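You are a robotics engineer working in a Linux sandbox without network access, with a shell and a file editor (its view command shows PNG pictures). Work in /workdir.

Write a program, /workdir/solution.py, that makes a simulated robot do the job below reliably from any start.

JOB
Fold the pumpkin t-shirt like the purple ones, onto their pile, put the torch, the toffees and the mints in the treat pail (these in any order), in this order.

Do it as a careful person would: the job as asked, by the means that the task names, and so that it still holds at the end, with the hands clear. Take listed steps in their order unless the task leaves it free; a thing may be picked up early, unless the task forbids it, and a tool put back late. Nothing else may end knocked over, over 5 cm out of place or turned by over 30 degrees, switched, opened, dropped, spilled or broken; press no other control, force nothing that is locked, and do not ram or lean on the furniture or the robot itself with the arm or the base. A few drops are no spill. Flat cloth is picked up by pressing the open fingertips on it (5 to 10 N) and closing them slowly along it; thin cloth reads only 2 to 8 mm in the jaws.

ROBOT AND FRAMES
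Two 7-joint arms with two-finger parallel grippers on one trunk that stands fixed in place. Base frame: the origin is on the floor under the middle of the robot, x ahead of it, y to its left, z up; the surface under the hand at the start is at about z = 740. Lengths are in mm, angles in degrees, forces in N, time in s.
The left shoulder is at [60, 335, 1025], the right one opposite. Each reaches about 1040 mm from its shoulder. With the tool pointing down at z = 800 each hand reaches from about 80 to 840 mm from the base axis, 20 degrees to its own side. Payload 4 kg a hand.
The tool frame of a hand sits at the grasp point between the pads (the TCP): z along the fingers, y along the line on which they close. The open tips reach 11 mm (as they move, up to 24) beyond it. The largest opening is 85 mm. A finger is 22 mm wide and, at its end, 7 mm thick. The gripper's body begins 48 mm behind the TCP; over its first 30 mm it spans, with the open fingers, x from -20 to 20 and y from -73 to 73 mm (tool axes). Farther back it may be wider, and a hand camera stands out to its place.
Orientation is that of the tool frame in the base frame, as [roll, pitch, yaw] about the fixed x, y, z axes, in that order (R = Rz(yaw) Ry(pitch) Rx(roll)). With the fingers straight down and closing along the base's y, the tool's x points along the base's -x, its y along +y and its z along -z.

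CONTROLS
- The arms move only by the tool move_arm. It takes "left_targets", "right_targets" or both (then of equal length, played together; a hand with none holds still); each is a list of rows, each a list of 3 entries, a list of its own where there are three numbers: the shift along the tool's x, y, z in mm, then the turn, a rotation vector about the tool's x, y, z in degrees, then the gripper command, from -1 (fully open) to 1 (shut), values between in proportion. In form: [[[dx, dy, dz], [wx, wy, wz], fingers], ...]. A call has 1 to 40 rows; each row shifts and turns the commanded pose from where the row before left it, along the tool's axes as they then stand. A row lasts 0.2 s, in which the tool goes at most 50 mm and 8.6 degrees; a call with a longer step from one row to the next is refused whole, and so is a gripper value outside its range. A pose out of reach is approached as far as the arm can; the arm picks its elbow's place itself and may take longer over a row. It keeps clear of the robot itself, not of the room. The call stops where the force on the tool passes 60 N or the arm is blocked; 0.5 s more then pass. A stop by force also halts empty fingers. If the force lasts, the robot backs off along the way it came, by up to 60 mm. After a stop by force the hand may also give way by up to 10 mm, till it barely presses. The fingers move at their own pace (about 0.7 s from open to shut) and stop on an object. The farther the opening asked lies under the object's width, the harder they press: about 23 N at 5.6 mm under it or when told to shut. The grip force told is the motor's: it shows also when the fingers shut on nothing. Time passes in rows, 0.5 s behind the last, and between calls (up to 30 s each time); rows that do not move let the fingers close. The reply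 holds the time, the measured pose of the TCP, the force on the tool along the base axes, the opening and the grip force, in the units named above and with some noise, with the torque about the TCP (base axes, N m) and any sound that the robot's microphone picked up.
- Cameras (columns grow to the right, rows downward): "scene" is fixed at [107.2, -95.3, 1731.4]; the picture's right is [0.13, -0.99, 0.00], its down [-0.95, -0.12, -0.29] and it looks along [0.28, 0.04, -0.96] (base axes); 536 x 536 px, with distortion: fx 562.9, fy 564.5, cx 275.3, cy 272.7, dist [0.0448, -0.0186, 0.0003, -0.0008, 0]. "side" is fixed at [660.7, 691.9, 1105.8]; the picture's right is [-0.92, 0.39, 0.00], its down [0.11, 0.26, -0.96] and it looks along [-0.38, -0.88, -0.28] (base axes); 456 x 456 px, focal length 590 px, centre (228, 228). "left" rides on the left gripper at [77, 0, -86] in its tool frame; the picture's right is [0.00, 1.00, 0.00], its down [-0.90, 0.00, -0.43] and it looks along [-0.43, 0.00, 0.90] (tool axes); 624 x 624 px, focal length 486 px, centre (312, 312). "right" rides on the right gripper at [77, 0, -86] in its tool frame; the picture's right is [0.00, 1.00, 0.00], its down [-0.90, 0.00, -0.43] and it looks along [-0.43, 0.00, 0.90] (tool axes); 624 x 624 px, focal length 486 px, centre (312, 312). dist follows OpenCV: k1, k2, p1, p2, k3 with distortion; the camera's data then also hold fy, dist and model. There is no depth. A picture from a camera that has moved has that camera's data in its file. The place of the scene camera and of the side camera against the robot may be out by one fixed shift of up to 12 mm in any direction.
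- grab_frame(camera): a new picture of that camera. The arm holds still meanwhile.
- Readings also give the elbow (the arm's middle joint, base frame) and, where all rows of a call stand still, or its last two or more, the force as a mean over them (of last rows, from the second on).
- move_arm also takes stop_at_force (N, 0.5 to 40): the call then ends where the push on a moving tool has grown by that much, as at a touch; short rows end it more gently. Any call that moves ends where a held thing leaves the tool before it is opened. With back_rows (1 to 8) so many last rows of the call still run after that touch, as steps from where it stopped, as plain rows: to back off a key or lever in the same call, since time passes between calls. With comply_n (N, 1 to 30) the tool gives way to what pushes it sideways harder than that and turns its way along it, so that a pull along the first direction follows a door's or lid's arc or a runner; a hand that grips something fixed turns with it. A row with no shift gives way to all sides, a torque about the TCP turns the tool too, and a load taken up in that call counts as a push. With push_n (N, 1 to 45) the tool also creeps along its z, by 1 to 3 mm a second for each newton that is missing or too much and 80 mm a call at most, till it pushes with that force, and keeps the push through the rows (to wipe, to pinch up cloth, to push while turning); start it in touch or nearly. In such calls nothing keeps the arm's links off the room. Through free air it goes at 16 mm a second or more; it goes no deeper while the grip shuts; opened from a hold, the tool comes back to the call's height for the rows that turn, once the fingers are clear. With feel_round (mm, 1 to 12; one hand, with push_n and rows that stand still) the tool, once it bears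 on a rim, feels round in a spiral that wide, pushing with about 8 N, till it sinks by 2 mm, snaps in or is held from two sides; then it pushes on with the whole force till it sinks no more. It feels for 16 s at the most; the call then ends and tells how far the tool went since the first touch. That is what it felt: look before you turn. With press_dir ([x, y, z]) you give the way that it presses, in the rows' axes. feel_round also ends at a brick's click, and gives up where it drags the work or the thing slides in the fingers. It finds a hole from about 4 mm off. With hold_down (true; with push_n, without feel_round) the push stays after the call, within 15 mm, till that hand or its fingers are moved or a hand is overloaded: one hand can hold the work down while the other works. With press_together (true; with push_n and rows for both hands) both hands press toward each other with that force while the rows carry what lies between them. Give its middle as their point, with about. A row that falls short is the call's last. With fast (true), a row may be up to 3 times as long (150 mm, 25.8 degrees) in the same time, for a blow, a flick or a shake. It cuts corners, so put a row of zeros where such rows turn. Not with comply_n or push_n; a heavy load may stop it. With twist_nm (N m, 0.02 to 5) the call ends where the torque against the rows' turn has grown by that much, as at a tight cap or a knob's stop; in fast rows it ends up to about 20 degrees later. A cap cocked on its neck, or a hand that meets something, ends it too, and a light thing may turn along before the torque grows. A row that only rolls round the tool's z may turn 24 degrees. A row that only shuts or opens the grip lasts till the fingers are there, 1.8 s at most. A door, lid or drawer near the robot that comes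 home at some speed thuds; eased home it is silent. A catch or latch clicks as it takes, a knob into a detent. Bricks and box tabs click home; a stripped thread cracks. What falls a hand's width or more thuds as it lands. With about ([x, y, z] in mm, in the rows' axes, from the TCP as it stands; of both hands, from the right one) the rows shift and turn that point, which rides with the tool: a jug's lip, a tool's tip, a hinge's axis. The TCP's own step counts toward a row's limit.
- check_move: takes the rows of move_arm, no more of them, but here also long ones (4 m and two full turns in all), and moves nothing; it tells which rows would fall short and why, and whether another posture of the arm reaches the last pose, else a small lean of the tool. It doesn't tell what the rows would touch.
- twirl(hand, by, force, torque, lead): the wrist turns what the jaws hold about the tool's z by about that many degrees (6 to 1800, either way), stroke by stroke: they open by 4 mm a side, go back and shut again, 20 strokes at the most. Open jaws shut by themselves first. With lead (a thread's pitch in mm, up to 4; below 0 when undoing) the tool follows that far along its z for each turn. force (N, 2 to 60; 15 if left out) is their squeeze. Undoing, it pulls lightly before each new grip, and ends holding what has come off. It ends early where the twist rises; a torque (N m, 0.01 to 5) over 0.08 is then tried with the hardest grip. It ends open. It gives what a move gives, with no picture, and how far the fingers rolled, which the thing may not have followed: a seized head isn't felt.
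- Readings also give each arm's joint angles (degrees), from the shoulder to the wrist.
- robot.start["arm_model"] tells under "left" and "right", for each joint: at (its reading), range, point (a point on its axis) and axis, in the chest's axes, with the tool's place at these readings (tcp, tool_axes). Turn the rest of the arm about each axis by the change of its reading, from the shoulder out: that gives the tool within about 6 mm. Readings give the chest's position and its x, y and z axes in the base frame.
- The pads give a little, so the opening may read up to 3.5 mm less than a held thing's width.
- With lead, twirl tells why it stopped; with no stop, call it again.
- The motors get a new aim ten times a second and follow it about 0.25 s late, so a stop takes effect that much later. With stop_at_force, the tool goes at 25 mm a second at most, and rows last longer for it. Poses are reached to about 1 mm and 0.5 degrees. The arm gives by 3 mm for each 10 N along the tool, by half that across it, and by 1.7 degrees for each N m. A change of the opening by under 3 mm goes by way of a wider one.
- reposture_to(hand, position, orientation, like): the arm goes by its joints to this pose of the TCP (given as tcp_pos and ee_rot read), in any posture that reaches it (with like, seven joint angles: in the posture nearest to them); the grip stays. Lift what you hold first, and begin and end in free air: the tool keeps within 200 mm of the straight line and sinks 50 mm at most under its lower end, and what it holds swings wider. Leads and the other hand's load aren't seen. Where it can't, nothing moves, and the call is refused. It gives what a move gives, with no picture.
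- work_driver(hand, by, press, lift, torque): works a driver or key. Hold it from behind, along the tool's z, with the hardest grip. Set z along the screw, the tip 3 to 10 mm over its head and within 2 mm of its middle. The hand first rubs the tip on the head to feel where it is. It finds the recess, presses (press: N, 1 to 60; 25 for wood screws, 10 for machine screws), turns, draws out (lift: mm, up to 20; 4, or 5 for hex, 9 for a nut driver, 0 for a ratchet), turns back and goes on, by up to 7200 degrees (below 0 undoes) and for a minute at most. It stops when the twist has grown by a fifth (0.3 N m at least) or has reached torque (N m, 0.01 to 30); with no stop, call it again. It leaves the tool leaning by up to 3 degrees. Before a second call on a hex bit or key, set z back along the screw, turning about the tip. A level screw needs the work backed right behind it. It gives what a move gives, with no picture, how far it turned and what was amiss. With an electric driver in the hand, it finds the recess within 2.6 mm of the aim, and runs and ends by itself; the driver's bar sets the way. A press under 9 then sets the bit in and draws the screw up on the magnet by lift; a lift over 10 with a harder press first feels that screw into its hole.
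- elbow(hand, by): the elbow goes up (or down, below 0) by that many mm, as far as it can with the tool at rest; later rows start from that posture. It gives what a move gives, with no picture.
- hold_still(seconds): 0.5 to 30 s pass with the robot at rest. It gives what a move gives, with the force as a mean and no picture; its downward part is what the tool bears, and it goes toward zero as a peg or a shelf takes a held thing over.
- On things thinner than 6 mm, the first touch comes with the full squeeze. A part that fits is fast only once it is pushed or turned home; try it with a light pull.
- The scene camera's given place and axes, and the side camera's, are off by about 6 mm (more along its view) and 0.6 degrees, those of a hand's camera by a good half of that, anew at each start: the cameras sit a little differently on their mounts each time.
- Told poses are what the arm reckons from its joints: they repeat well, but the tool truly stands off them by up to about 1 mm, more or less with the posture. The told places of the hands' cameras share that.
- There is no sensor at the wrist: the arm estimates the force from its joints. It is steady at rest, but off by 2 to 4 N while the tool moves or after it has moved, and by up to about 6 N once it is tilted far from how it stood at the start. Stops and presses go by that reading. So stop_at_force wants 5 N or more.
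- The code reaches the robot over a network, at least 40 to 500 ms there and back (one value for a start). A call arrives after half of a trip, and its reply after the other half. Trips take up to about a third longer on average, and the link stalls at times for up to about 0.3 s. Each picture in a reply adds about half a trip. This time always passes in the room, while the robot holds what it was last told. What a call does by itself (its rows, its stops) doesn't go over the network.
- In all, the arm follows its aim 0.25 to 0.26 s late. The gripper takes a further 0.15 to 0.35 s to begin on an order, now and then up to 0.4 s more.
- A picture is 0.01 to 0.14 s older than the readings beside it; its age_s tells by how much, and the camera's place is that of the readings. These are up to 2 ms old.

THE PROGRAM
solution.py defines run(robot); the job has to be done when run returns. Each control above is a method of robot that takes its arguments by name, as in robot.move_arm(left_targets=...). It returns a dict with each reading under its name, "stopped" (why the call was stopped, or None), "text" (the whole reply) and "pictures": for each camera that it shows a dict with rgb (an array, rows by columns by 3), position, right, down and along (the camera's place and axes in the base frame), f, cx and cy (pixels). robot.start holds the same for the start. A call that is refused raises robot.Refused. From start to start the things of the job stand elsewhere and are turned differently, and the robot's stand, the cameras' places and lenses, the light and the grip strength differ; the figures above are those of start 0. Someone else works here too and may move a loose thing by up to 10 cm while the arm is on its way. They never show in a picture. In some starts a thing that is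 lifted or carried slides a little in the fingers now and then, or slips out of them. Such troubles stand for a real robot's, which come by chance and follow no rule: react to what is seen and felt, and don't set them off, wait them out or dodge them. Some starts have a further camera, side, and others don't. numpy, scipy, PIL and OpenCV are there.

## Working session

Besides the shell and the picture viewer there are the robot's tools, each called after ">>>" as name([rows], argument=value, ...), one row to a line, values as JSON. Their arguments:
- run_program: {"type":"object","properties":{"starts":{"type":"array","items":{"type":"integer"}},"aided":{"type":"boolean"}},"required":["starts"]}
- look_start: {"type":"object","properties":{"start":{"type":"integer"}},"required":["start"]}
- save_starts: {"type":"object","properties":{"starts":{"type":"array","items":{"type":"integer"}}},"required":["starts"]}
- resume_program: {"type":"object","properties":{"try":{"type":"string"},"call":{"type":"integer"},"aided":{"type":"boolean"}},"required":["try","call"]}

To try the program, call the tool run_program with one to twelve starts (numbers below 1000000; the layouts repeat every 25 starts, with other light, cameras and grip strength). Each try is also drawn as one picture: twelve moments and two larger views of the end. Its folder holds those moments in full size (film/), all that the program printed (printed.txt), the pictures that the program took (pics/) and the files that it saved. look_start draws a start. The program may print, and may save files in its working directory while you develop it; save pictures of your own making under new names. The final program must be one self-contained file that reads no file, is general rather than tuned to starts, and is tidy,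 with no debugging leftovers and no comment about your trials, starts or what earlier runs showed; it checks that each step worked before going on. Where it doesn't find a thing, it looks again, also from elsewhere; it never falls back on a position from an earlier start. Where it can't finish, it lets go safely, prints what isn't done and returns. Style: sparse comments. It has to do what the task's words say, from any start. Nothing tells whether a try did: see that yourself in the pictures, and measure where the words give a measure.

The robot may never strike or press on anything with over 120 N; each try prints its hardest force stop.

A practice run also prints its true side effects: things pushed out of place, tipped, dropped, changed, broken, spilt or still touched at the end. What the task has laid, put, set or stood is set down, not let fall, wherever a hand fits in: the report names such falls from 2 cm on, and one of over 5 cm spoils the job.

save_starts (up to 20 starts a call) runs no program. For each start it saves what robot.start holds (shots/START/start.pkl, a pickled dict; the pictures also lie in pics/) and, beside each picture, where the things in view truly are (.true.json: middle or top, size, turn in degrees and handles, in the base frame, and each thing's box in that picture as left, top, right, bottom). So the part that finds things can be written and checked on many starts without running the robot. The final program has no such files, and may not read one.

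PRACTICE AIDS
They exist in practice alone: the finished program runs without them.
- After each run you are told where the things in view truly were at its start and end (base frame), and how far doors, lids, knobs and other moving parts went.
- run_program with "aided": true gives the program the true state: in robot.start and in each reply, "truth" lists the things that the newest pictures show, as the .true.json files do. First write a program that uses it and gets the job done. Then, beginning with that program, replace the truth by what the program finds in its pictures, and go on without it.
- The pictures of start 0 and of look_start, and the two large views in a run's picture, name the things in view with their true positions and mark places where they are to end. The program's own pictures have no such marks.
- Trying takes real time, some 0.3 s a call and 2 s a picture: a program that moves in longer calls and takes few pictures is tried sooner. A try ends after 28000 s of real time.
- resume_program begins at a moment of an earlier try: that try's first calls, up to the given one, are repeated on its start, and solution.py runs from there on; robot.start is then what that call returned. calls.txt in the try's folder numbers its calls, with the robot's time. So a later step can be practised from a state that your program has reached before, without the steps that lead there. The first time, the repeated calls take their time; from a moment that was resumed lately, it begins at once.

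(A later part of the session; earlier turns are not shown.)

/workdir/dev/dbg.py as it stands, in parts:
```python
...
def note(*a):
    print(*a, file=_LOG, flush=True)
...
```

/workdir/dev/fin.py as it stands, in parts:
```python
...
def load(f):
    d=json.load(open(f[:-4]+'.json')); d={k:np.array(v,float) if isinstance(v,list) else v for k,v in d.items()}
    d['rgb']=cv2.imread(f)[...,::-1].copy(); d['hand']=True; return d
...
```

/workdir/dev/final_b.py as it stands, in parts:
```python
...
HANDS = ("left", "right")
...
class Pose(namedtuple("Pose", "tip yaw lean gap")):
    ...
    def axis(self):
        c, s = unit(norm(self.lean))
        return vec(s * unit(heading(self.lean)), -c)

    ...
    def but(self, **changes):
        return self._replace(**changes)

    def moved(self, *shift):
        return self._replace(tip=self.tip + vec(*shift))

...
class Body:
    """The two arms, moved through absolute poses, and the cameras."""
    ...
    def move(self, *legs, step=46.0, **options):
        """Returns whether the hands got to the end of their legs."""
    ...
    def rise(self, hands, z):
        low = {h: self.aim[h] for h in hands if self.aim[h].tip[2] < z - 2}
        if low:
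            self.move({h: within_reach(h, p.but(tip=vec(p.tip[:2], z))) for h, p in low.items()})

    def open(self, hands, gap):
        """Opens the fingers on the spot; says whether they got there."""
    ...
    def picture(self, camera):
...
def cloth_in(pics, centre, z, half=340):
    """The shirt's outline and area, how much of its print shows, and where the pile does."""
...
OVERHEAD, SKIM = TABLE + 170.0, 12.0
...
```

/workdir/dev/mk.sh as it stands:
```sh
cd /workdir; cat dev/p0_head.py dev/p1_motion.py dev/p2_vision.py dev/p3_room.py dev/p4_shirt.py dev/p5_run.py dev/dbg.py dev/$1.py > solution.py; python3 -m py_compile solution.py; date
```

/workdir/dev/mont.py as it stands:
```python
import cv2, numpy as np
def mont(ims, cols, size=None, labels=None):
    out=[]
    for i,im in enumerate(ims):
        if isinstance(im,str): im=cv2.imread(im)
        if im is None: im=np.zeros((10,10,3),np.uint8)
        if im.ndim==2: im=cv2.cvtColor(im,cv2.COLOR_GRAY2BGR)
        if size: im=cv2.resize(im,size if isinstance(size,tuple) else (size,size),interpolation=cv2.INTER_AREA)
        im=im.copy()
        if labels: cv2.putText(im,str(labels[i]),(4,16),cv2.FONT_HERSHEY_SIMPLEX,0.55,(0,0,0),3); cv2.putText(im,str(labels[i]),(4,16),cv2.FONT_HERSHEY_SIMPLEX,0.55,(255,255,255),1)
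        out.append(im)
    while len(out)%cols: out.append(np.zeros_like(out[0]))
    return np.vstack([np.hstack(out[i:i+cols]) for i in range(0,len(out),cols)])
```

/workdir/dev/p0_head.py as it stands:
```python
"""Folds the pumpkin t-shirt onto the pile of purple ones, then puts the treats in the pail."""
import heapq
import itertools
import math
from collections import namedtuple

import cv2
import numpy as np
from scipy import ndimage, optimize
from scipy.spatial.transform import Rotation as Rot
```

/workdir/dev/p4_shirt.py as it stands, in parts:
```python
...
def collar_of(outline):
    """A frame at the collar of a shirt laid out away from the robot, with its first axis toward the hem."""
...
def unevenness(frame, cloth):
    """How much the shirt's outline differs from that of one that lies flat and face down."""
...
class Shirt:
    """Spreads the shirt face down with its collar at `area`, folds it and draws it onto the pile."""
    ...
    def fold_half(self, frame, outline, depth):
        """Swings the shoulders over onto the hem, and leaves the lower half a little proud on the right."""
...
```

```bash
cd /workdir; python3 dev/fin.py 033; sed -n '170,300p' runs/033_start2182/calls.txt | awk '{printf "%s:%s:%s ", $1,$2,substr($4,1,4)}'; echo; ls runs/033_start2182/pics/*.png | tail -32 | xargs -n1 basename | tr '\n' ' '
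```

```text
2176 205_right.png [ 549. -588.] a2.1 [217. 187.]
2177 255_right.png [ 651. -633.] a0.7 [223. 205.]
2178 190_right.png [ 556. -234.] a-1.4 [214. 182.]
2180 209_right.png [ 637. -835.] a2.9 [230. 187.]
2182 235_right.png [ 498. -579.] a6.3 [225. 199.]
2184 178_right.png [ 607. -579.] a2.0 [218. 186.]
2186 211_right.png [ 455. -734.] a0.6 [220. 181.]
2188 169_right.png [ 504. -535.] a3.0 [218. 196.]
2190 211_right.png [ 451. -540.] a-1.0 [233. 192.]
2192 209_right.png [ 465. -642.] a-5.4 [215. 190.]
2194 230_right.png [ 501. -641.] a-4.2 [225. 179.]
2195 146_right.png [ 504. -434.] a-5.9 [225. 187.]
170:372.4:grab 171:378.3:repo 172:379.4:move 173:379.7:grab 174:382.8:move 175:386.8:move 176:389.6:move 177:391.5:move 178:393.2:move 179:394.6:move 180:396.0:move 181:400.3:move 182:400.6:grab 183:404.4:repo 184:405.4:move 185:405.8:grab 186:408.2:move 187:416.7:move 188:418.3:move 189:418.6:grab 190:427.1:move 191:428.4:move 192:429.8:move 193:431.4:move 194:432.6:move 195:434.9:move 196:435.2:grab 197:438.6:repo 198:439.7:move 199:444.6:repo 200:445.6:move 201:445.9:grab 202:448.1:move 203:448.5:grab 204:449.9:move 205:452.6:move 206:473.6:move 207:476.9:move 208:483.1:move 209:484.6:move 210:486.0:move 211:487.3:move 212:508.1:move 213:509.4:move 214:511.2:move 215:511.6:grab 216:513.6:move 217:513.9:grab 218:516.2:move 219:516.5:grab 220:518.0:move 221:520.7:move 222:546.5:move 223:549.2:move 224:555.5:move 225:556.9:move 226:558.4:move 227:559.6:move 228:580.5:move 229:581.9:move 230:583.5:move 231:583.9:grab 232:585.7:move 233:586.0:grab 234:588.4:move 235:588.7:grab 236:590.2:move 237:592.9:move 238:618.7:move 239:621.4:move 240:627.6:move 241:629.1:move 242:630.5:move 243:631.8:move 244:652.6:move 245:653.9:move 246:655.8:move 247:656.2:grab 248:658.1:move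 249:658.4:grab 250:660.5:move 251:660.9:grab 252:662.4:move 253:665.1:move 254:690.9:move 255:694.3:move 256:700.5:move 257:702.0:move 258:703.4:move 259:704.7:move 260:725.5:move 261:726.8:move 262:728.8:move 263:729.1:grab 264:730.9:move 265:731.2:grab 266:733.5:move 267:733.8:grab 268:735.3:move 269:738.0:move 270:763.8:move 271:766.5:move 272:772.7:move 273:774.2:move 274:775.6:move 275:776.9:move 276:797.7:move 277:799.0:move 278:800.9:move 279:801.3:grab 280:803.1:move 281:803.4:grab 282:805.9:move 283:806.3:grab 284:807.7:move 285:810.4:move 286:831.4:move 287:834.1:move 288:840.3:move 289:841.8:move 290:843.2:move 291:844.6:move 292:865.4:move 293:866.7:move 294:869.7:move 
157_right.png 167_left.png 168_right.png 179_left.png 180_right.png 190_left.png 191_right.png 202_left.png 203_right.png 207_right.png 210_right.png 220_right.png 223_right.png 228_right.png 235_right.png 241_left.png 243_left.png 257_left.png 259_left.png 261_left.png 275_left.png 277_left.png 279_left.png 293_left.png 295_left.png 297_left.png 311_left.png 313_left.png 315_left.png 328_left.png 330_left.png 332_left.png 
```

View /workdir/viz/m2.png

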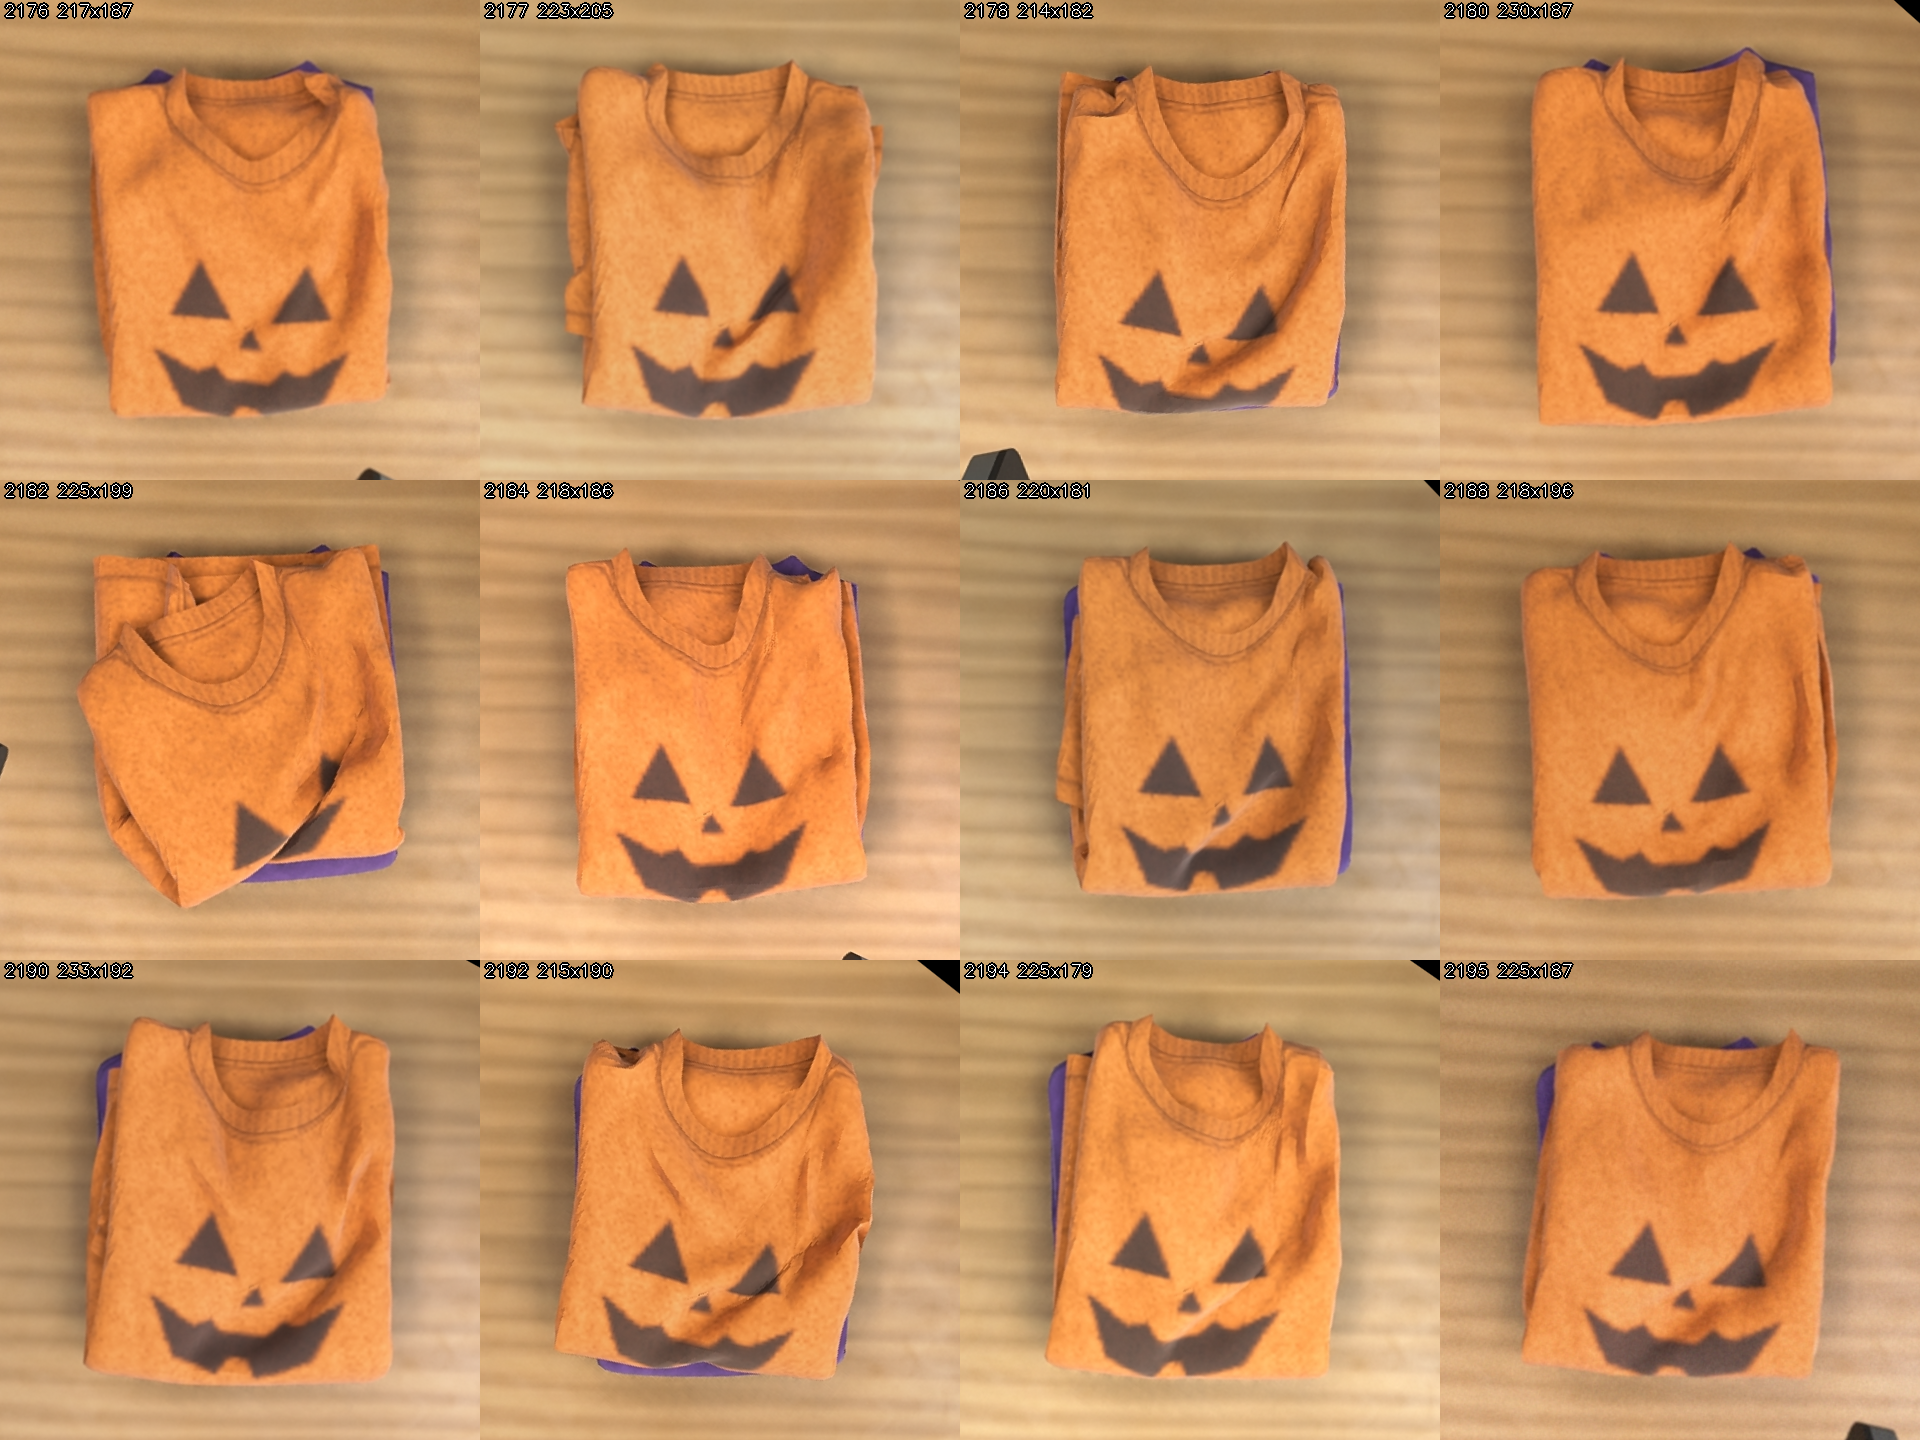

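View /workdir/runs/033_start2182/film.png

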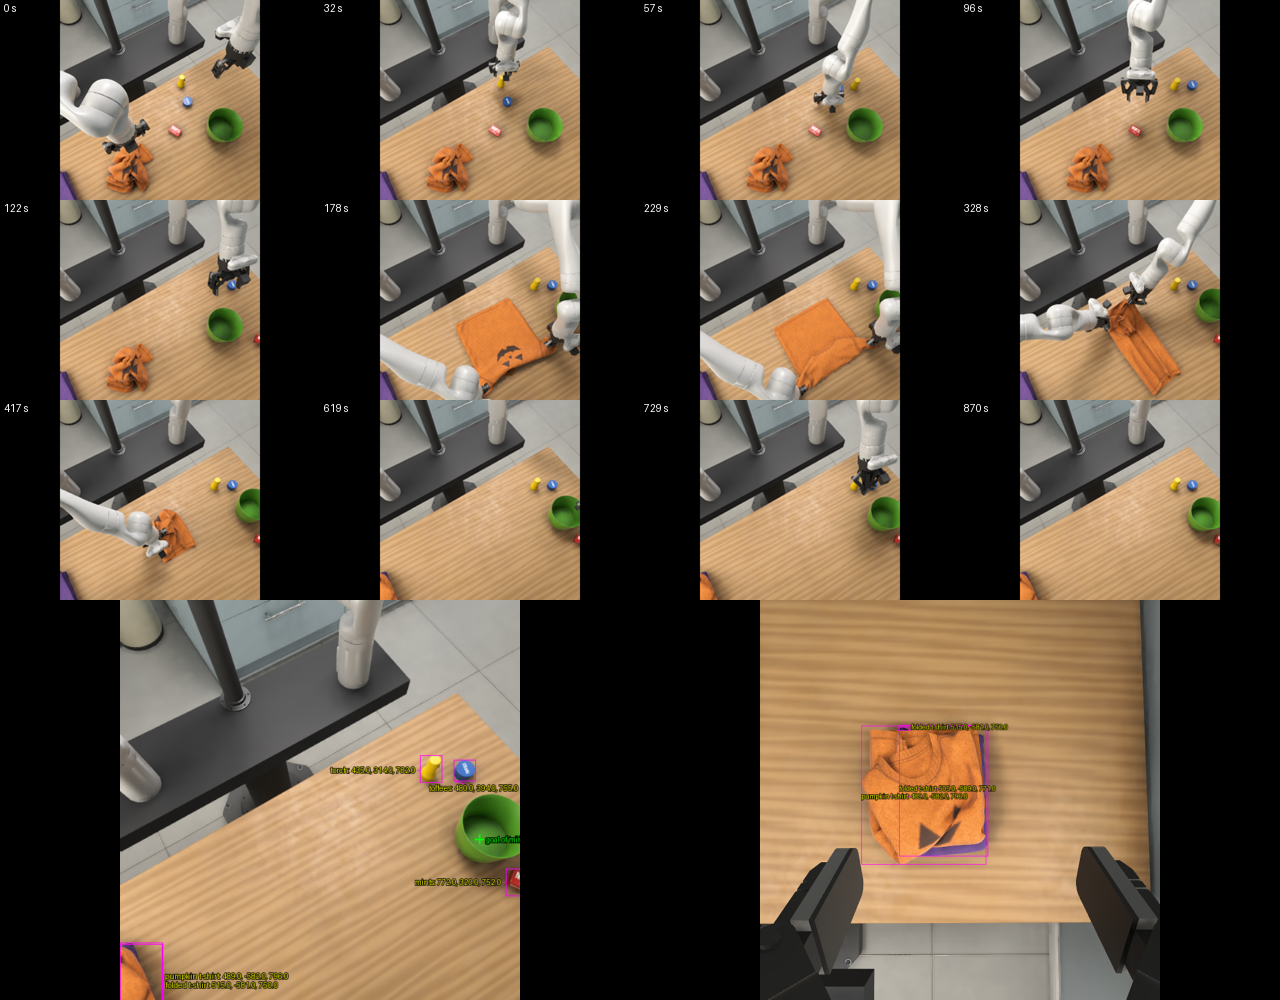

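```bash
cd /workdir; python3 - <<'E'
import cv2,sys,json,glob
sys.path.insert(0,'dev')
from mont import mont
r='runs/033_start2182/pics/'
names=['190_left','191_right','202_left','203_right','207_right','210_right','220_right','223_right','228_right','241_left','243_left','257_left','259_left','261_left','275_left','277_left']
for n in names[9:]: print(n,open(r+n+'.json').read())
cv2.imwrite('viz/m.png',mont([cv2.imread(r+n+'.png') for n in names],4,480,names))
ims=[];lab=[]
for k in (2178,2180):
    fs=sorted(glob.glob(f'runs/033_start{k}/pics/*.png'))[-8:]
    ims+=[cv2.imread(f) for f in fs]; lab+=[f'{k} '+f.split('/')[-1] for f in fs]
cv2.imwrite('viz/m2.png',mont(ims,4,440,lab))
E
sed -n '140,170p' runs/033_start2182/calls.txt | awk '{printf "%s:%s:%s ", $1,$2,substr($4,1,4)}'; cat runs/033_start2182/printed.txt
```

```text
241_left {"position": [567.9, 368.3, 1119.9], "right": [0.0657, -0.9979, 0.0013], "down": [-0.9978, -0.0657, 0.0054], "along": [-0.0054, -0.0017, -1.0], "f": 486.1, "cx": 312.0, "cy": 312.0, "age_s": 0.051}
243_left {"position": [711.3, 447.5, 1031.1], "right": [-0.0947, -0.9909, 0.0961], "down": [-0.8949, 0.127, 0.4277], "along": [-0.4361, -0.0455, -0.8987], "f": 486.1, "cx": 312.0, "cy": 312.0, "age_s": 0.038}
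257_left {"position": [568.6, 210.0, 1120.7], "right": [-0.2402, -0.9707, 0.0015], "down": [-0.9707, 0.2402, 0.0002], "along": [-0.0005, -0.0013, -1.0], "f": 486.1, "cx": 312.0, "cy": 312.0, "age_s": 0.034}
259_left {"position": [574.9, 318.1, 1119.9], "right": [-0.0375, -0.9993, 0.0037], "down": [-0.9993, 0.0375, 0.0036], "along": [-0.0038, -0.0035, -1.0], "f": 486.1, "cx": 312.0, "cy": 312.0, "age_s": 0.037}
261_left {"position": [723.1, 386.4, 1031.9], "right": [-0.1417, -0.9852, 0.0962], "down": [-0.8859, 0.1695, 0.4319], "along": [-0.4418, -0.024, -0.8968], "f": 486.1, "cx": 312.0, "cy": 312.0, "age_s": 0.057}
275_left {"position": [567.6, 210.3, 1120.7], "right": [-0.2373, -0.9714, 0.0012], "down": [-0.9714, 0.2373, -0.0035], "along": [0.0031, -0.002, -1.0], "f": 486.1, "cx": 312.0, "cy": 312.0, "age_s": 0.043}
277_left {"position": [575.4, 317.2, 1120.0], "right": [-0.0379, -0.9992, 0.0045], "down": [-0.9993, 0.0379, 0.0005], "along": [-0.0007, -0.0044, -1.0], "f": 486.1, "cx": 312.0, "cy": 312.0, "age_s": 0.041}
140:308.4:move 141:311.2:move 142:313.4:move 143:314.6:move 144:318.7:move 145:319.0:grab 146:319.6:grab 147:323.0:move 148:326.3:move 149:328.0:move 150:329.3:move 151:330.7:move 152:332.2:move 153:333.8:move 154:335.9:move 155:336.3:grab 156:336.8:grab 157:339.4:move 158:342.7:move 159:346.9:move 160:353.1:move 161:354.6:move 162:356.0:move 163:357.5:move 164:359.5:move 165:362.6:move 166:362.9:grab 167:363.4:grab 168:367.6:move 169:372.1:move 170:372.4:grab Not done: putting the toffees in the pail, putting the mints in the pail, putting the torch in the pail, putting the pail back; the pail cannot be moved.
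```

View /workdir/viz/m.png

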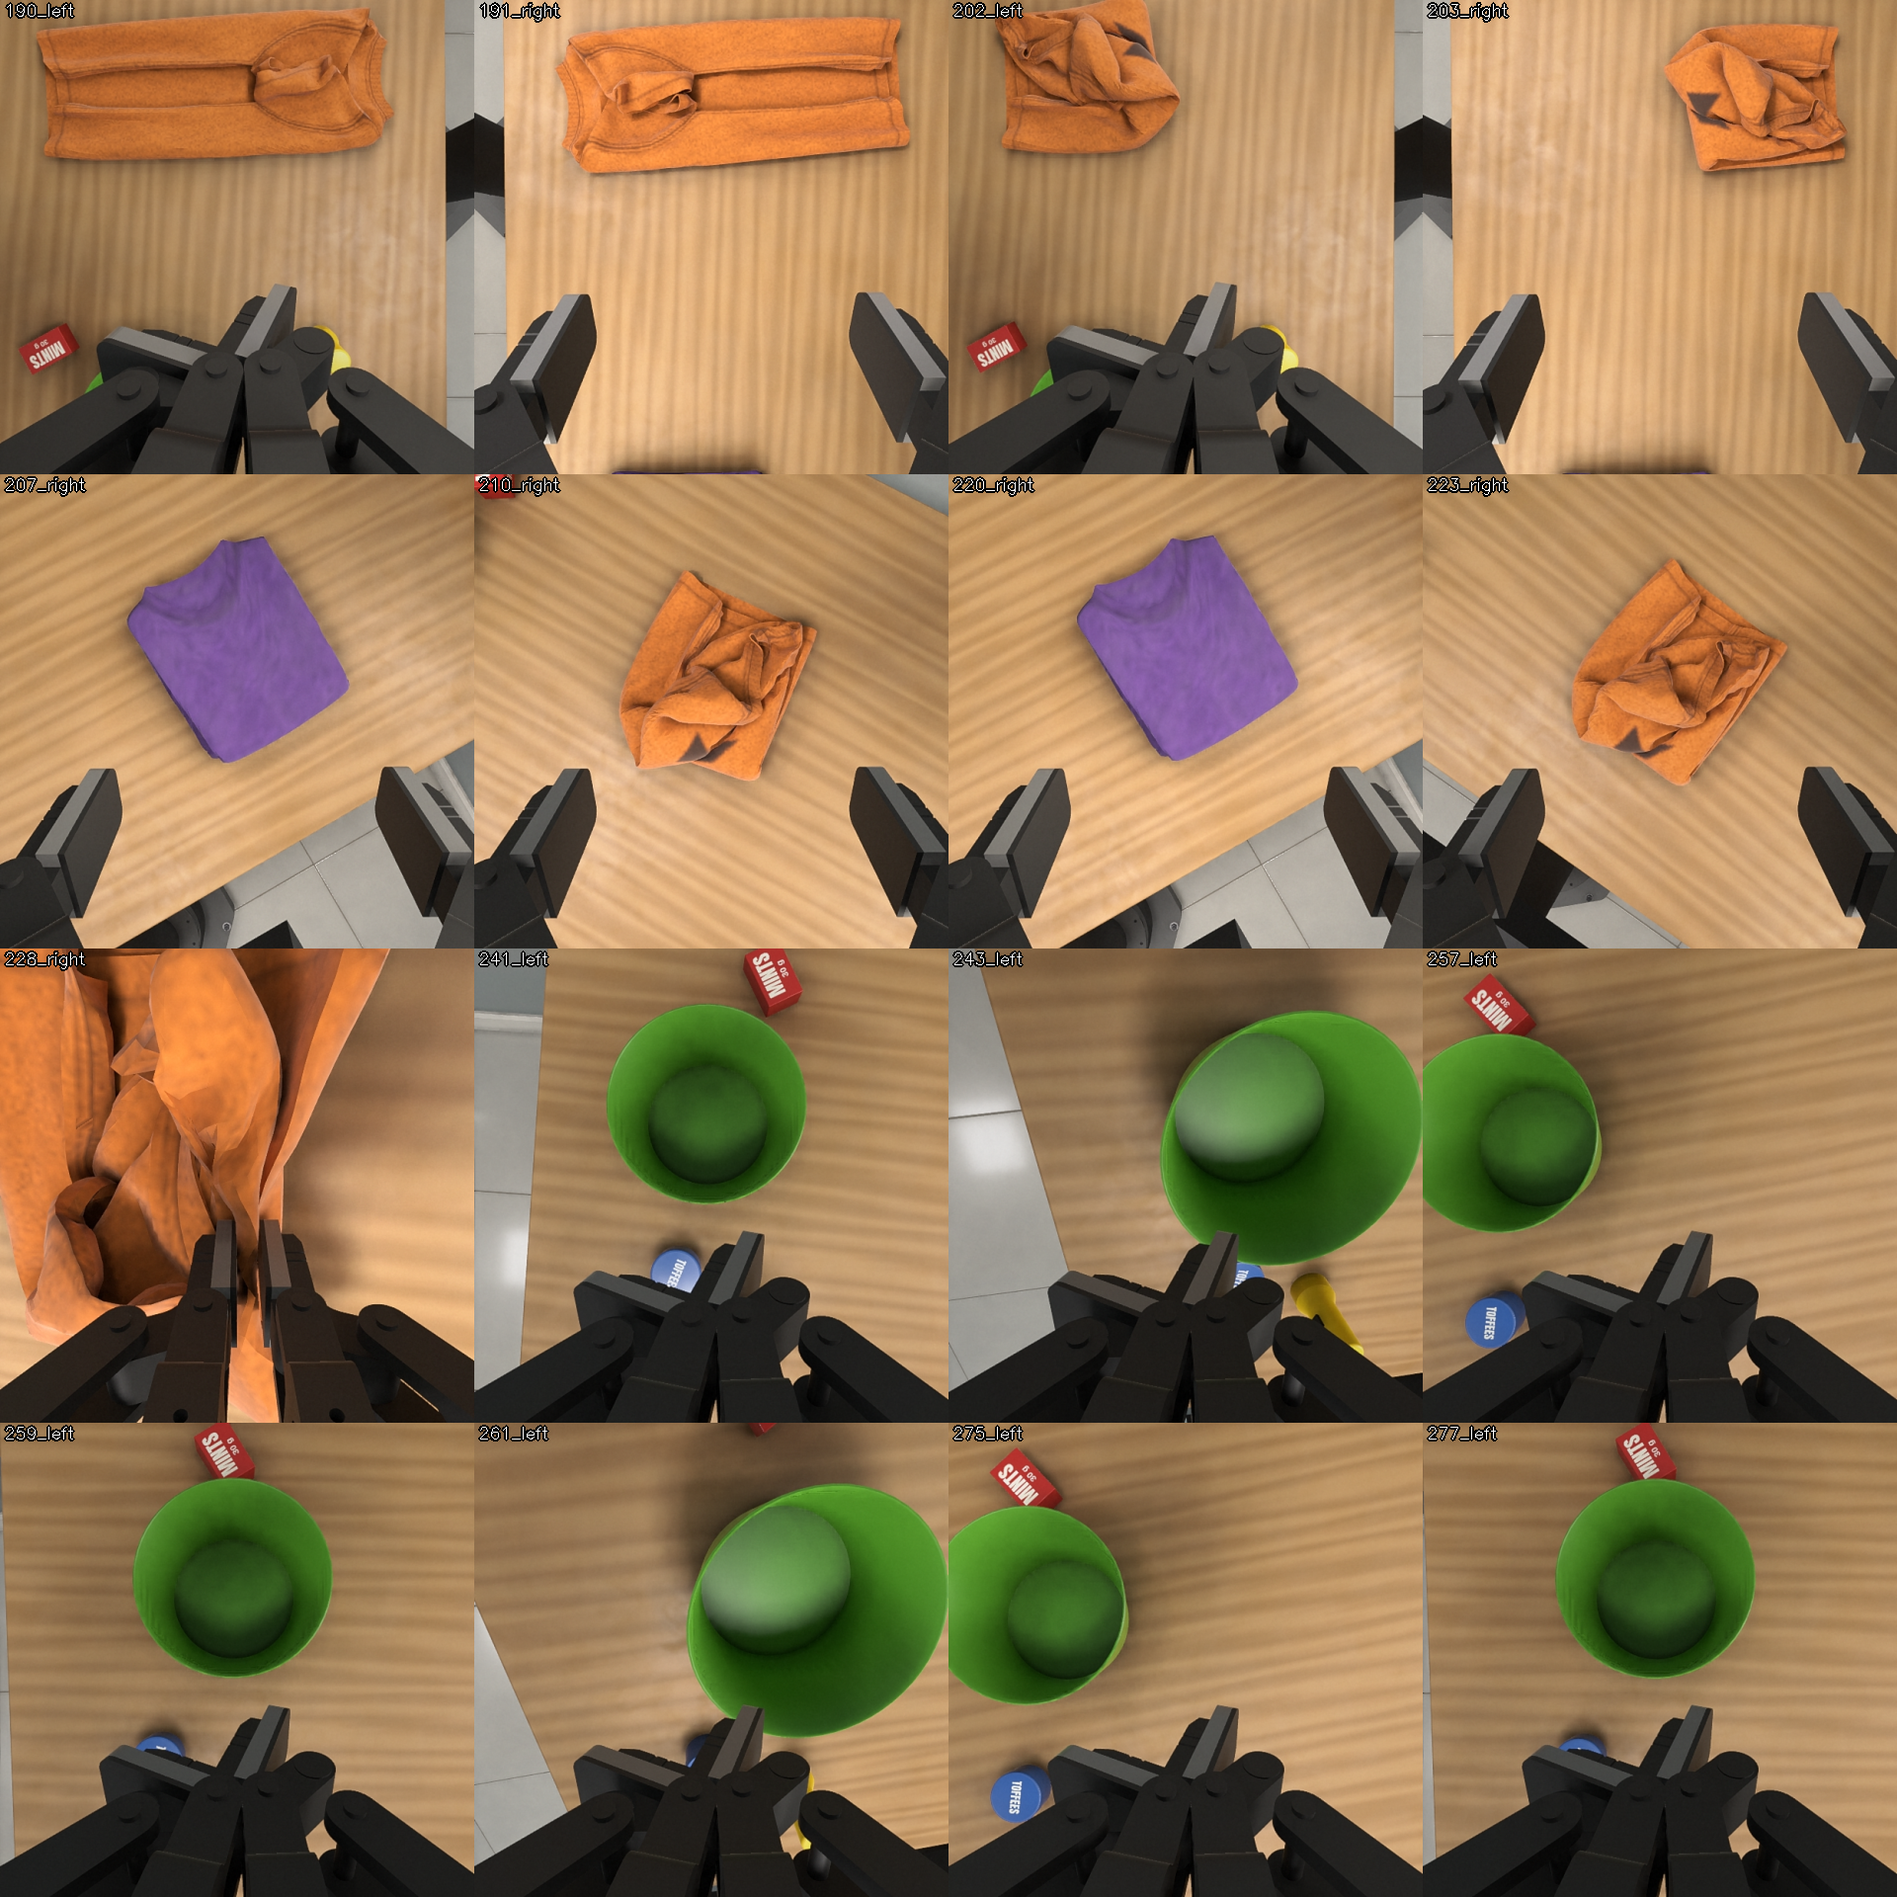

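View /workdir/viz/m2.png

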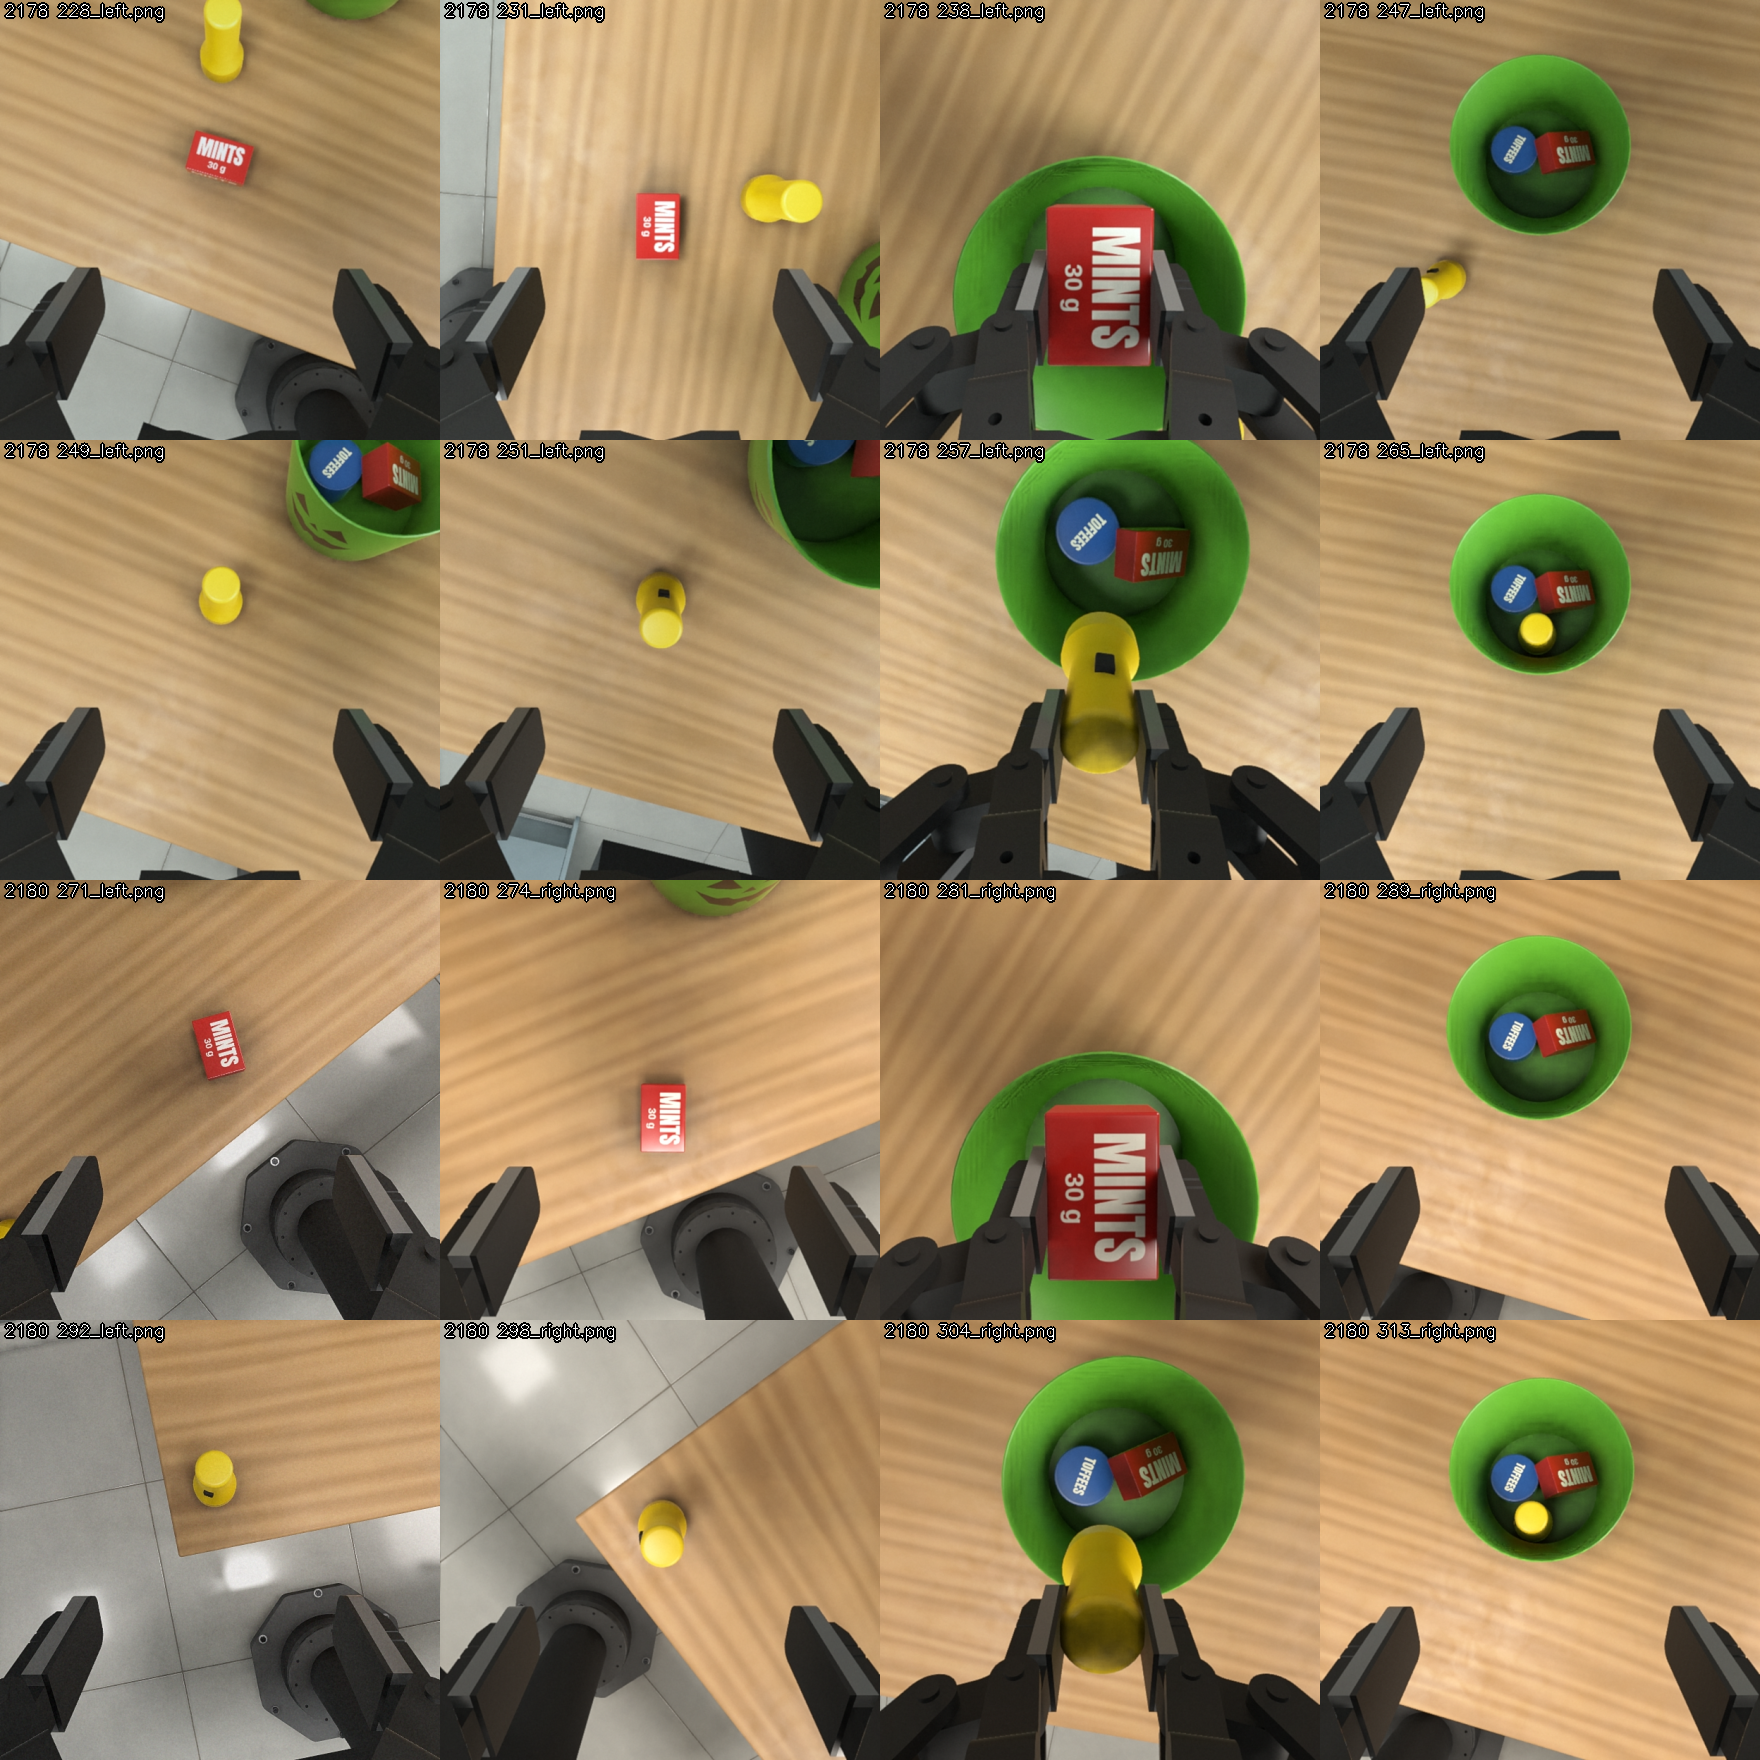

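```bash
cd /workdir; ls runs/033_start2182/film; python3 - <<'E'
import cv2,sys,json,glob
sys.path.insert(0,'dev')
from mont import mont
r='runs/033_start2182/'
f=[x for x in glob.glob(r+'film/*328*')][0]
im=cv2.imread(f); print(im.shape)
cv2.imwrite('viz/m.png',mont([cv2.imread(r+'pics/179_left.png'),cv2.imread(r+'pics/180_right.png'),cv2.imread(r+'pics/190_left.png'),im],2,800,['179','180','190','328s']))
E
python3 - <<'E'
import sys,glob; sys.argv=['x','031']
exec(open('/workdir/dev/fin.py').read().split("if __name__=='__main__':\n    rows")[0])
exec(open('/workdir/dev/p3_room.py').read()); exec(open('/workdir/dev/p4_shirt.py').read())
r='/workdir/runs/033_start2182/pics/'
for a,b in (('156_left','157_right'),('179_left','180_right')):
    ps=[load(r+a+'.png'),load(r+b+'.png')]; c=(axis(ps[0],742)+axis(ps[1],742))/2; cl=cloth_in(ps,c,743); print(c)
    if a[:3]=='156': fr=collar_of(cl.outline); print(fr, unevenness(fr,cl))
sh=Shirt.__new__(Shirt); sh.pinch=lambda at,*a,**k:print(at)
sh.fold_half(fr,cl.outline,14)
E
```

```text
00_0s.png
01_32s.png
02_57s.png
03_96s.png
04_122s.png
05_178s.png
06_229s.png
07_328s.png
08_417s.png
09_619s.png
10_729s.png
11_870s.png
(400, 640, 3)
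[545.53967526  -2.34811658]
Frame(origin=array([344.53967526, -10.34811658]), angle=np.float64(1.7376536238466087)) 5.7
[545.05481198  -2.84225581]
{'left': Pose(tip=array([379.04837405,  44.58226798, 744.5       ]), yaw=-98.26234637615339, lean=array([ -3.88005859, -26.71975197]), gap=0.0), 'right': Pose(tip=array([389.04837405, -73.41773202, 744.5       ]), yaw=101.73765362384661, lean=array([-5.49263098, 26.43541195]), gap=0.0)}
```

View /workdir/viz/m.png

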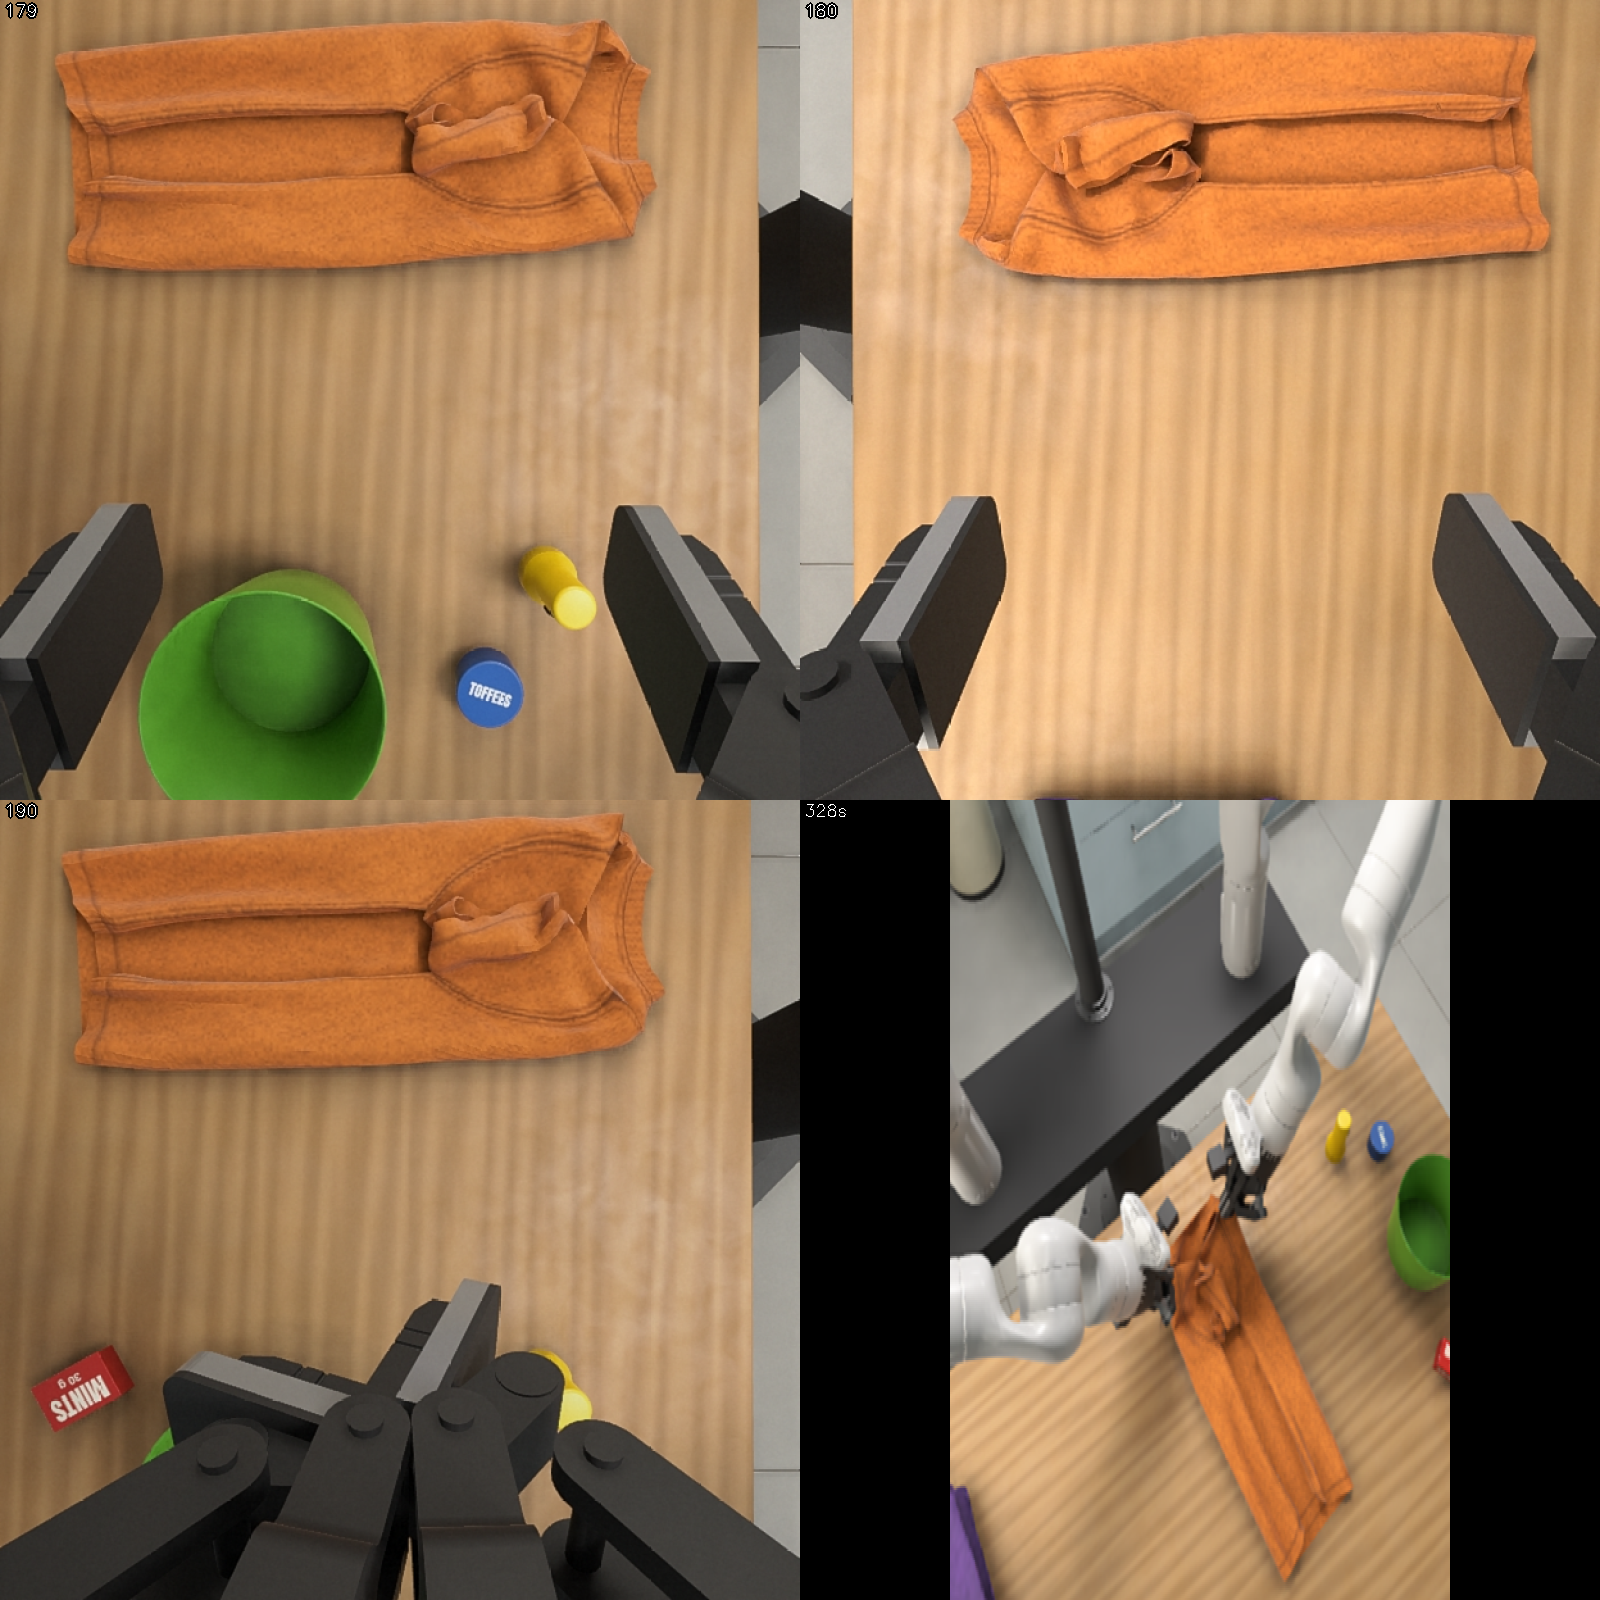

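```bash
cd /workdir; cp dev/e23.py dev/e25.py; cat >> dev/e25.py <<'E'
def run(robot):
    note(robot.start["text"]); note(robot.start["stopped"])
    body = Body(robot)
    body.picture("left"); body.picture("right")
    for h in HANDS: body.aim[h] = body.aim[h].but(gap=0.0)
    body.move({h: body.aim[h].moved(0, 0, 10) for h in HANDS}); note(body.state["text"])
    body.picture("left")
    body.open(HANDS, 45.0)
    body.picture("left")
    body.rise(HANDS, OVERHEAD)
    for g in (85.0, 0.0, 85.0):
        body.move({"left": body.aim["left"].but(gap=g), "rows": 6}); note(body.state["left_grasp_force"])
        body.picture("left")
E
sh dev/mk.sh e25
```

```text
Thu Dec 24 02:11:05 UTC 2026
```

>>> resume_program(try="033_start2182", call=148, aided=true)

```text
start 2182: the program ran to its end; ended at 345 s after 13 calls; force stops 0; side effects: none; picture: runs/034_start2182/film.png
truly, at the start (base frame, mm): pumpkin t-shirt middle [547.0, -256.0, 775.0], its own corners (two of the hem, then the upper outer ends) [[503.0, -244.0, 743.0], [538.0, -265.0, 741.0], [563.0, -340.0, 741.0], [566.0, -153.0, 741.0]], the middle of its top edge [602.0, -262.0, 746.0], 20% lying open; torch middle [328.0, 178.0, 782.0], turned 152.0 degrees; treat pail top [628.0, 197.0, 744.0], turned -98.0 degrees; toffees middle [431.0, 145.0, 755.0], turned 169.0 degrees; mints middle [520.0, 10.0, 752.0], turned 24.0 degrees; treat pail middle [628.0, 197.0, 790.0], turned -98.0 degrees
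truly, at the end (base frame, mm): pumpkin t-shirt middle [550.0, -8.0, 749.0], its own corners (two of the hem, then the upper outer ends) [[761.0, 24.0, 766.0], [768.0, -19.0, 758.0], [439.0, -17.0, 753.0], [427.0, -32.0, 771.0]], the middle of its top edge [353.0, -18.0, 742.0], 50% lying open; torch middle [435.0, 314.0, 782.0], turned 150.0 degrees; treat pail top [627.0, 374.0, 744.0], turned -101.0 degrees; toffees middle [480.0, 394.0, 755.0], turned 161.0 degrees; mints middle [772.0, 320.0, 752.0], turned 29.0 degrees; treat pail middle [627.0, 374.0, 790.0], turned -101.0 degrees
```

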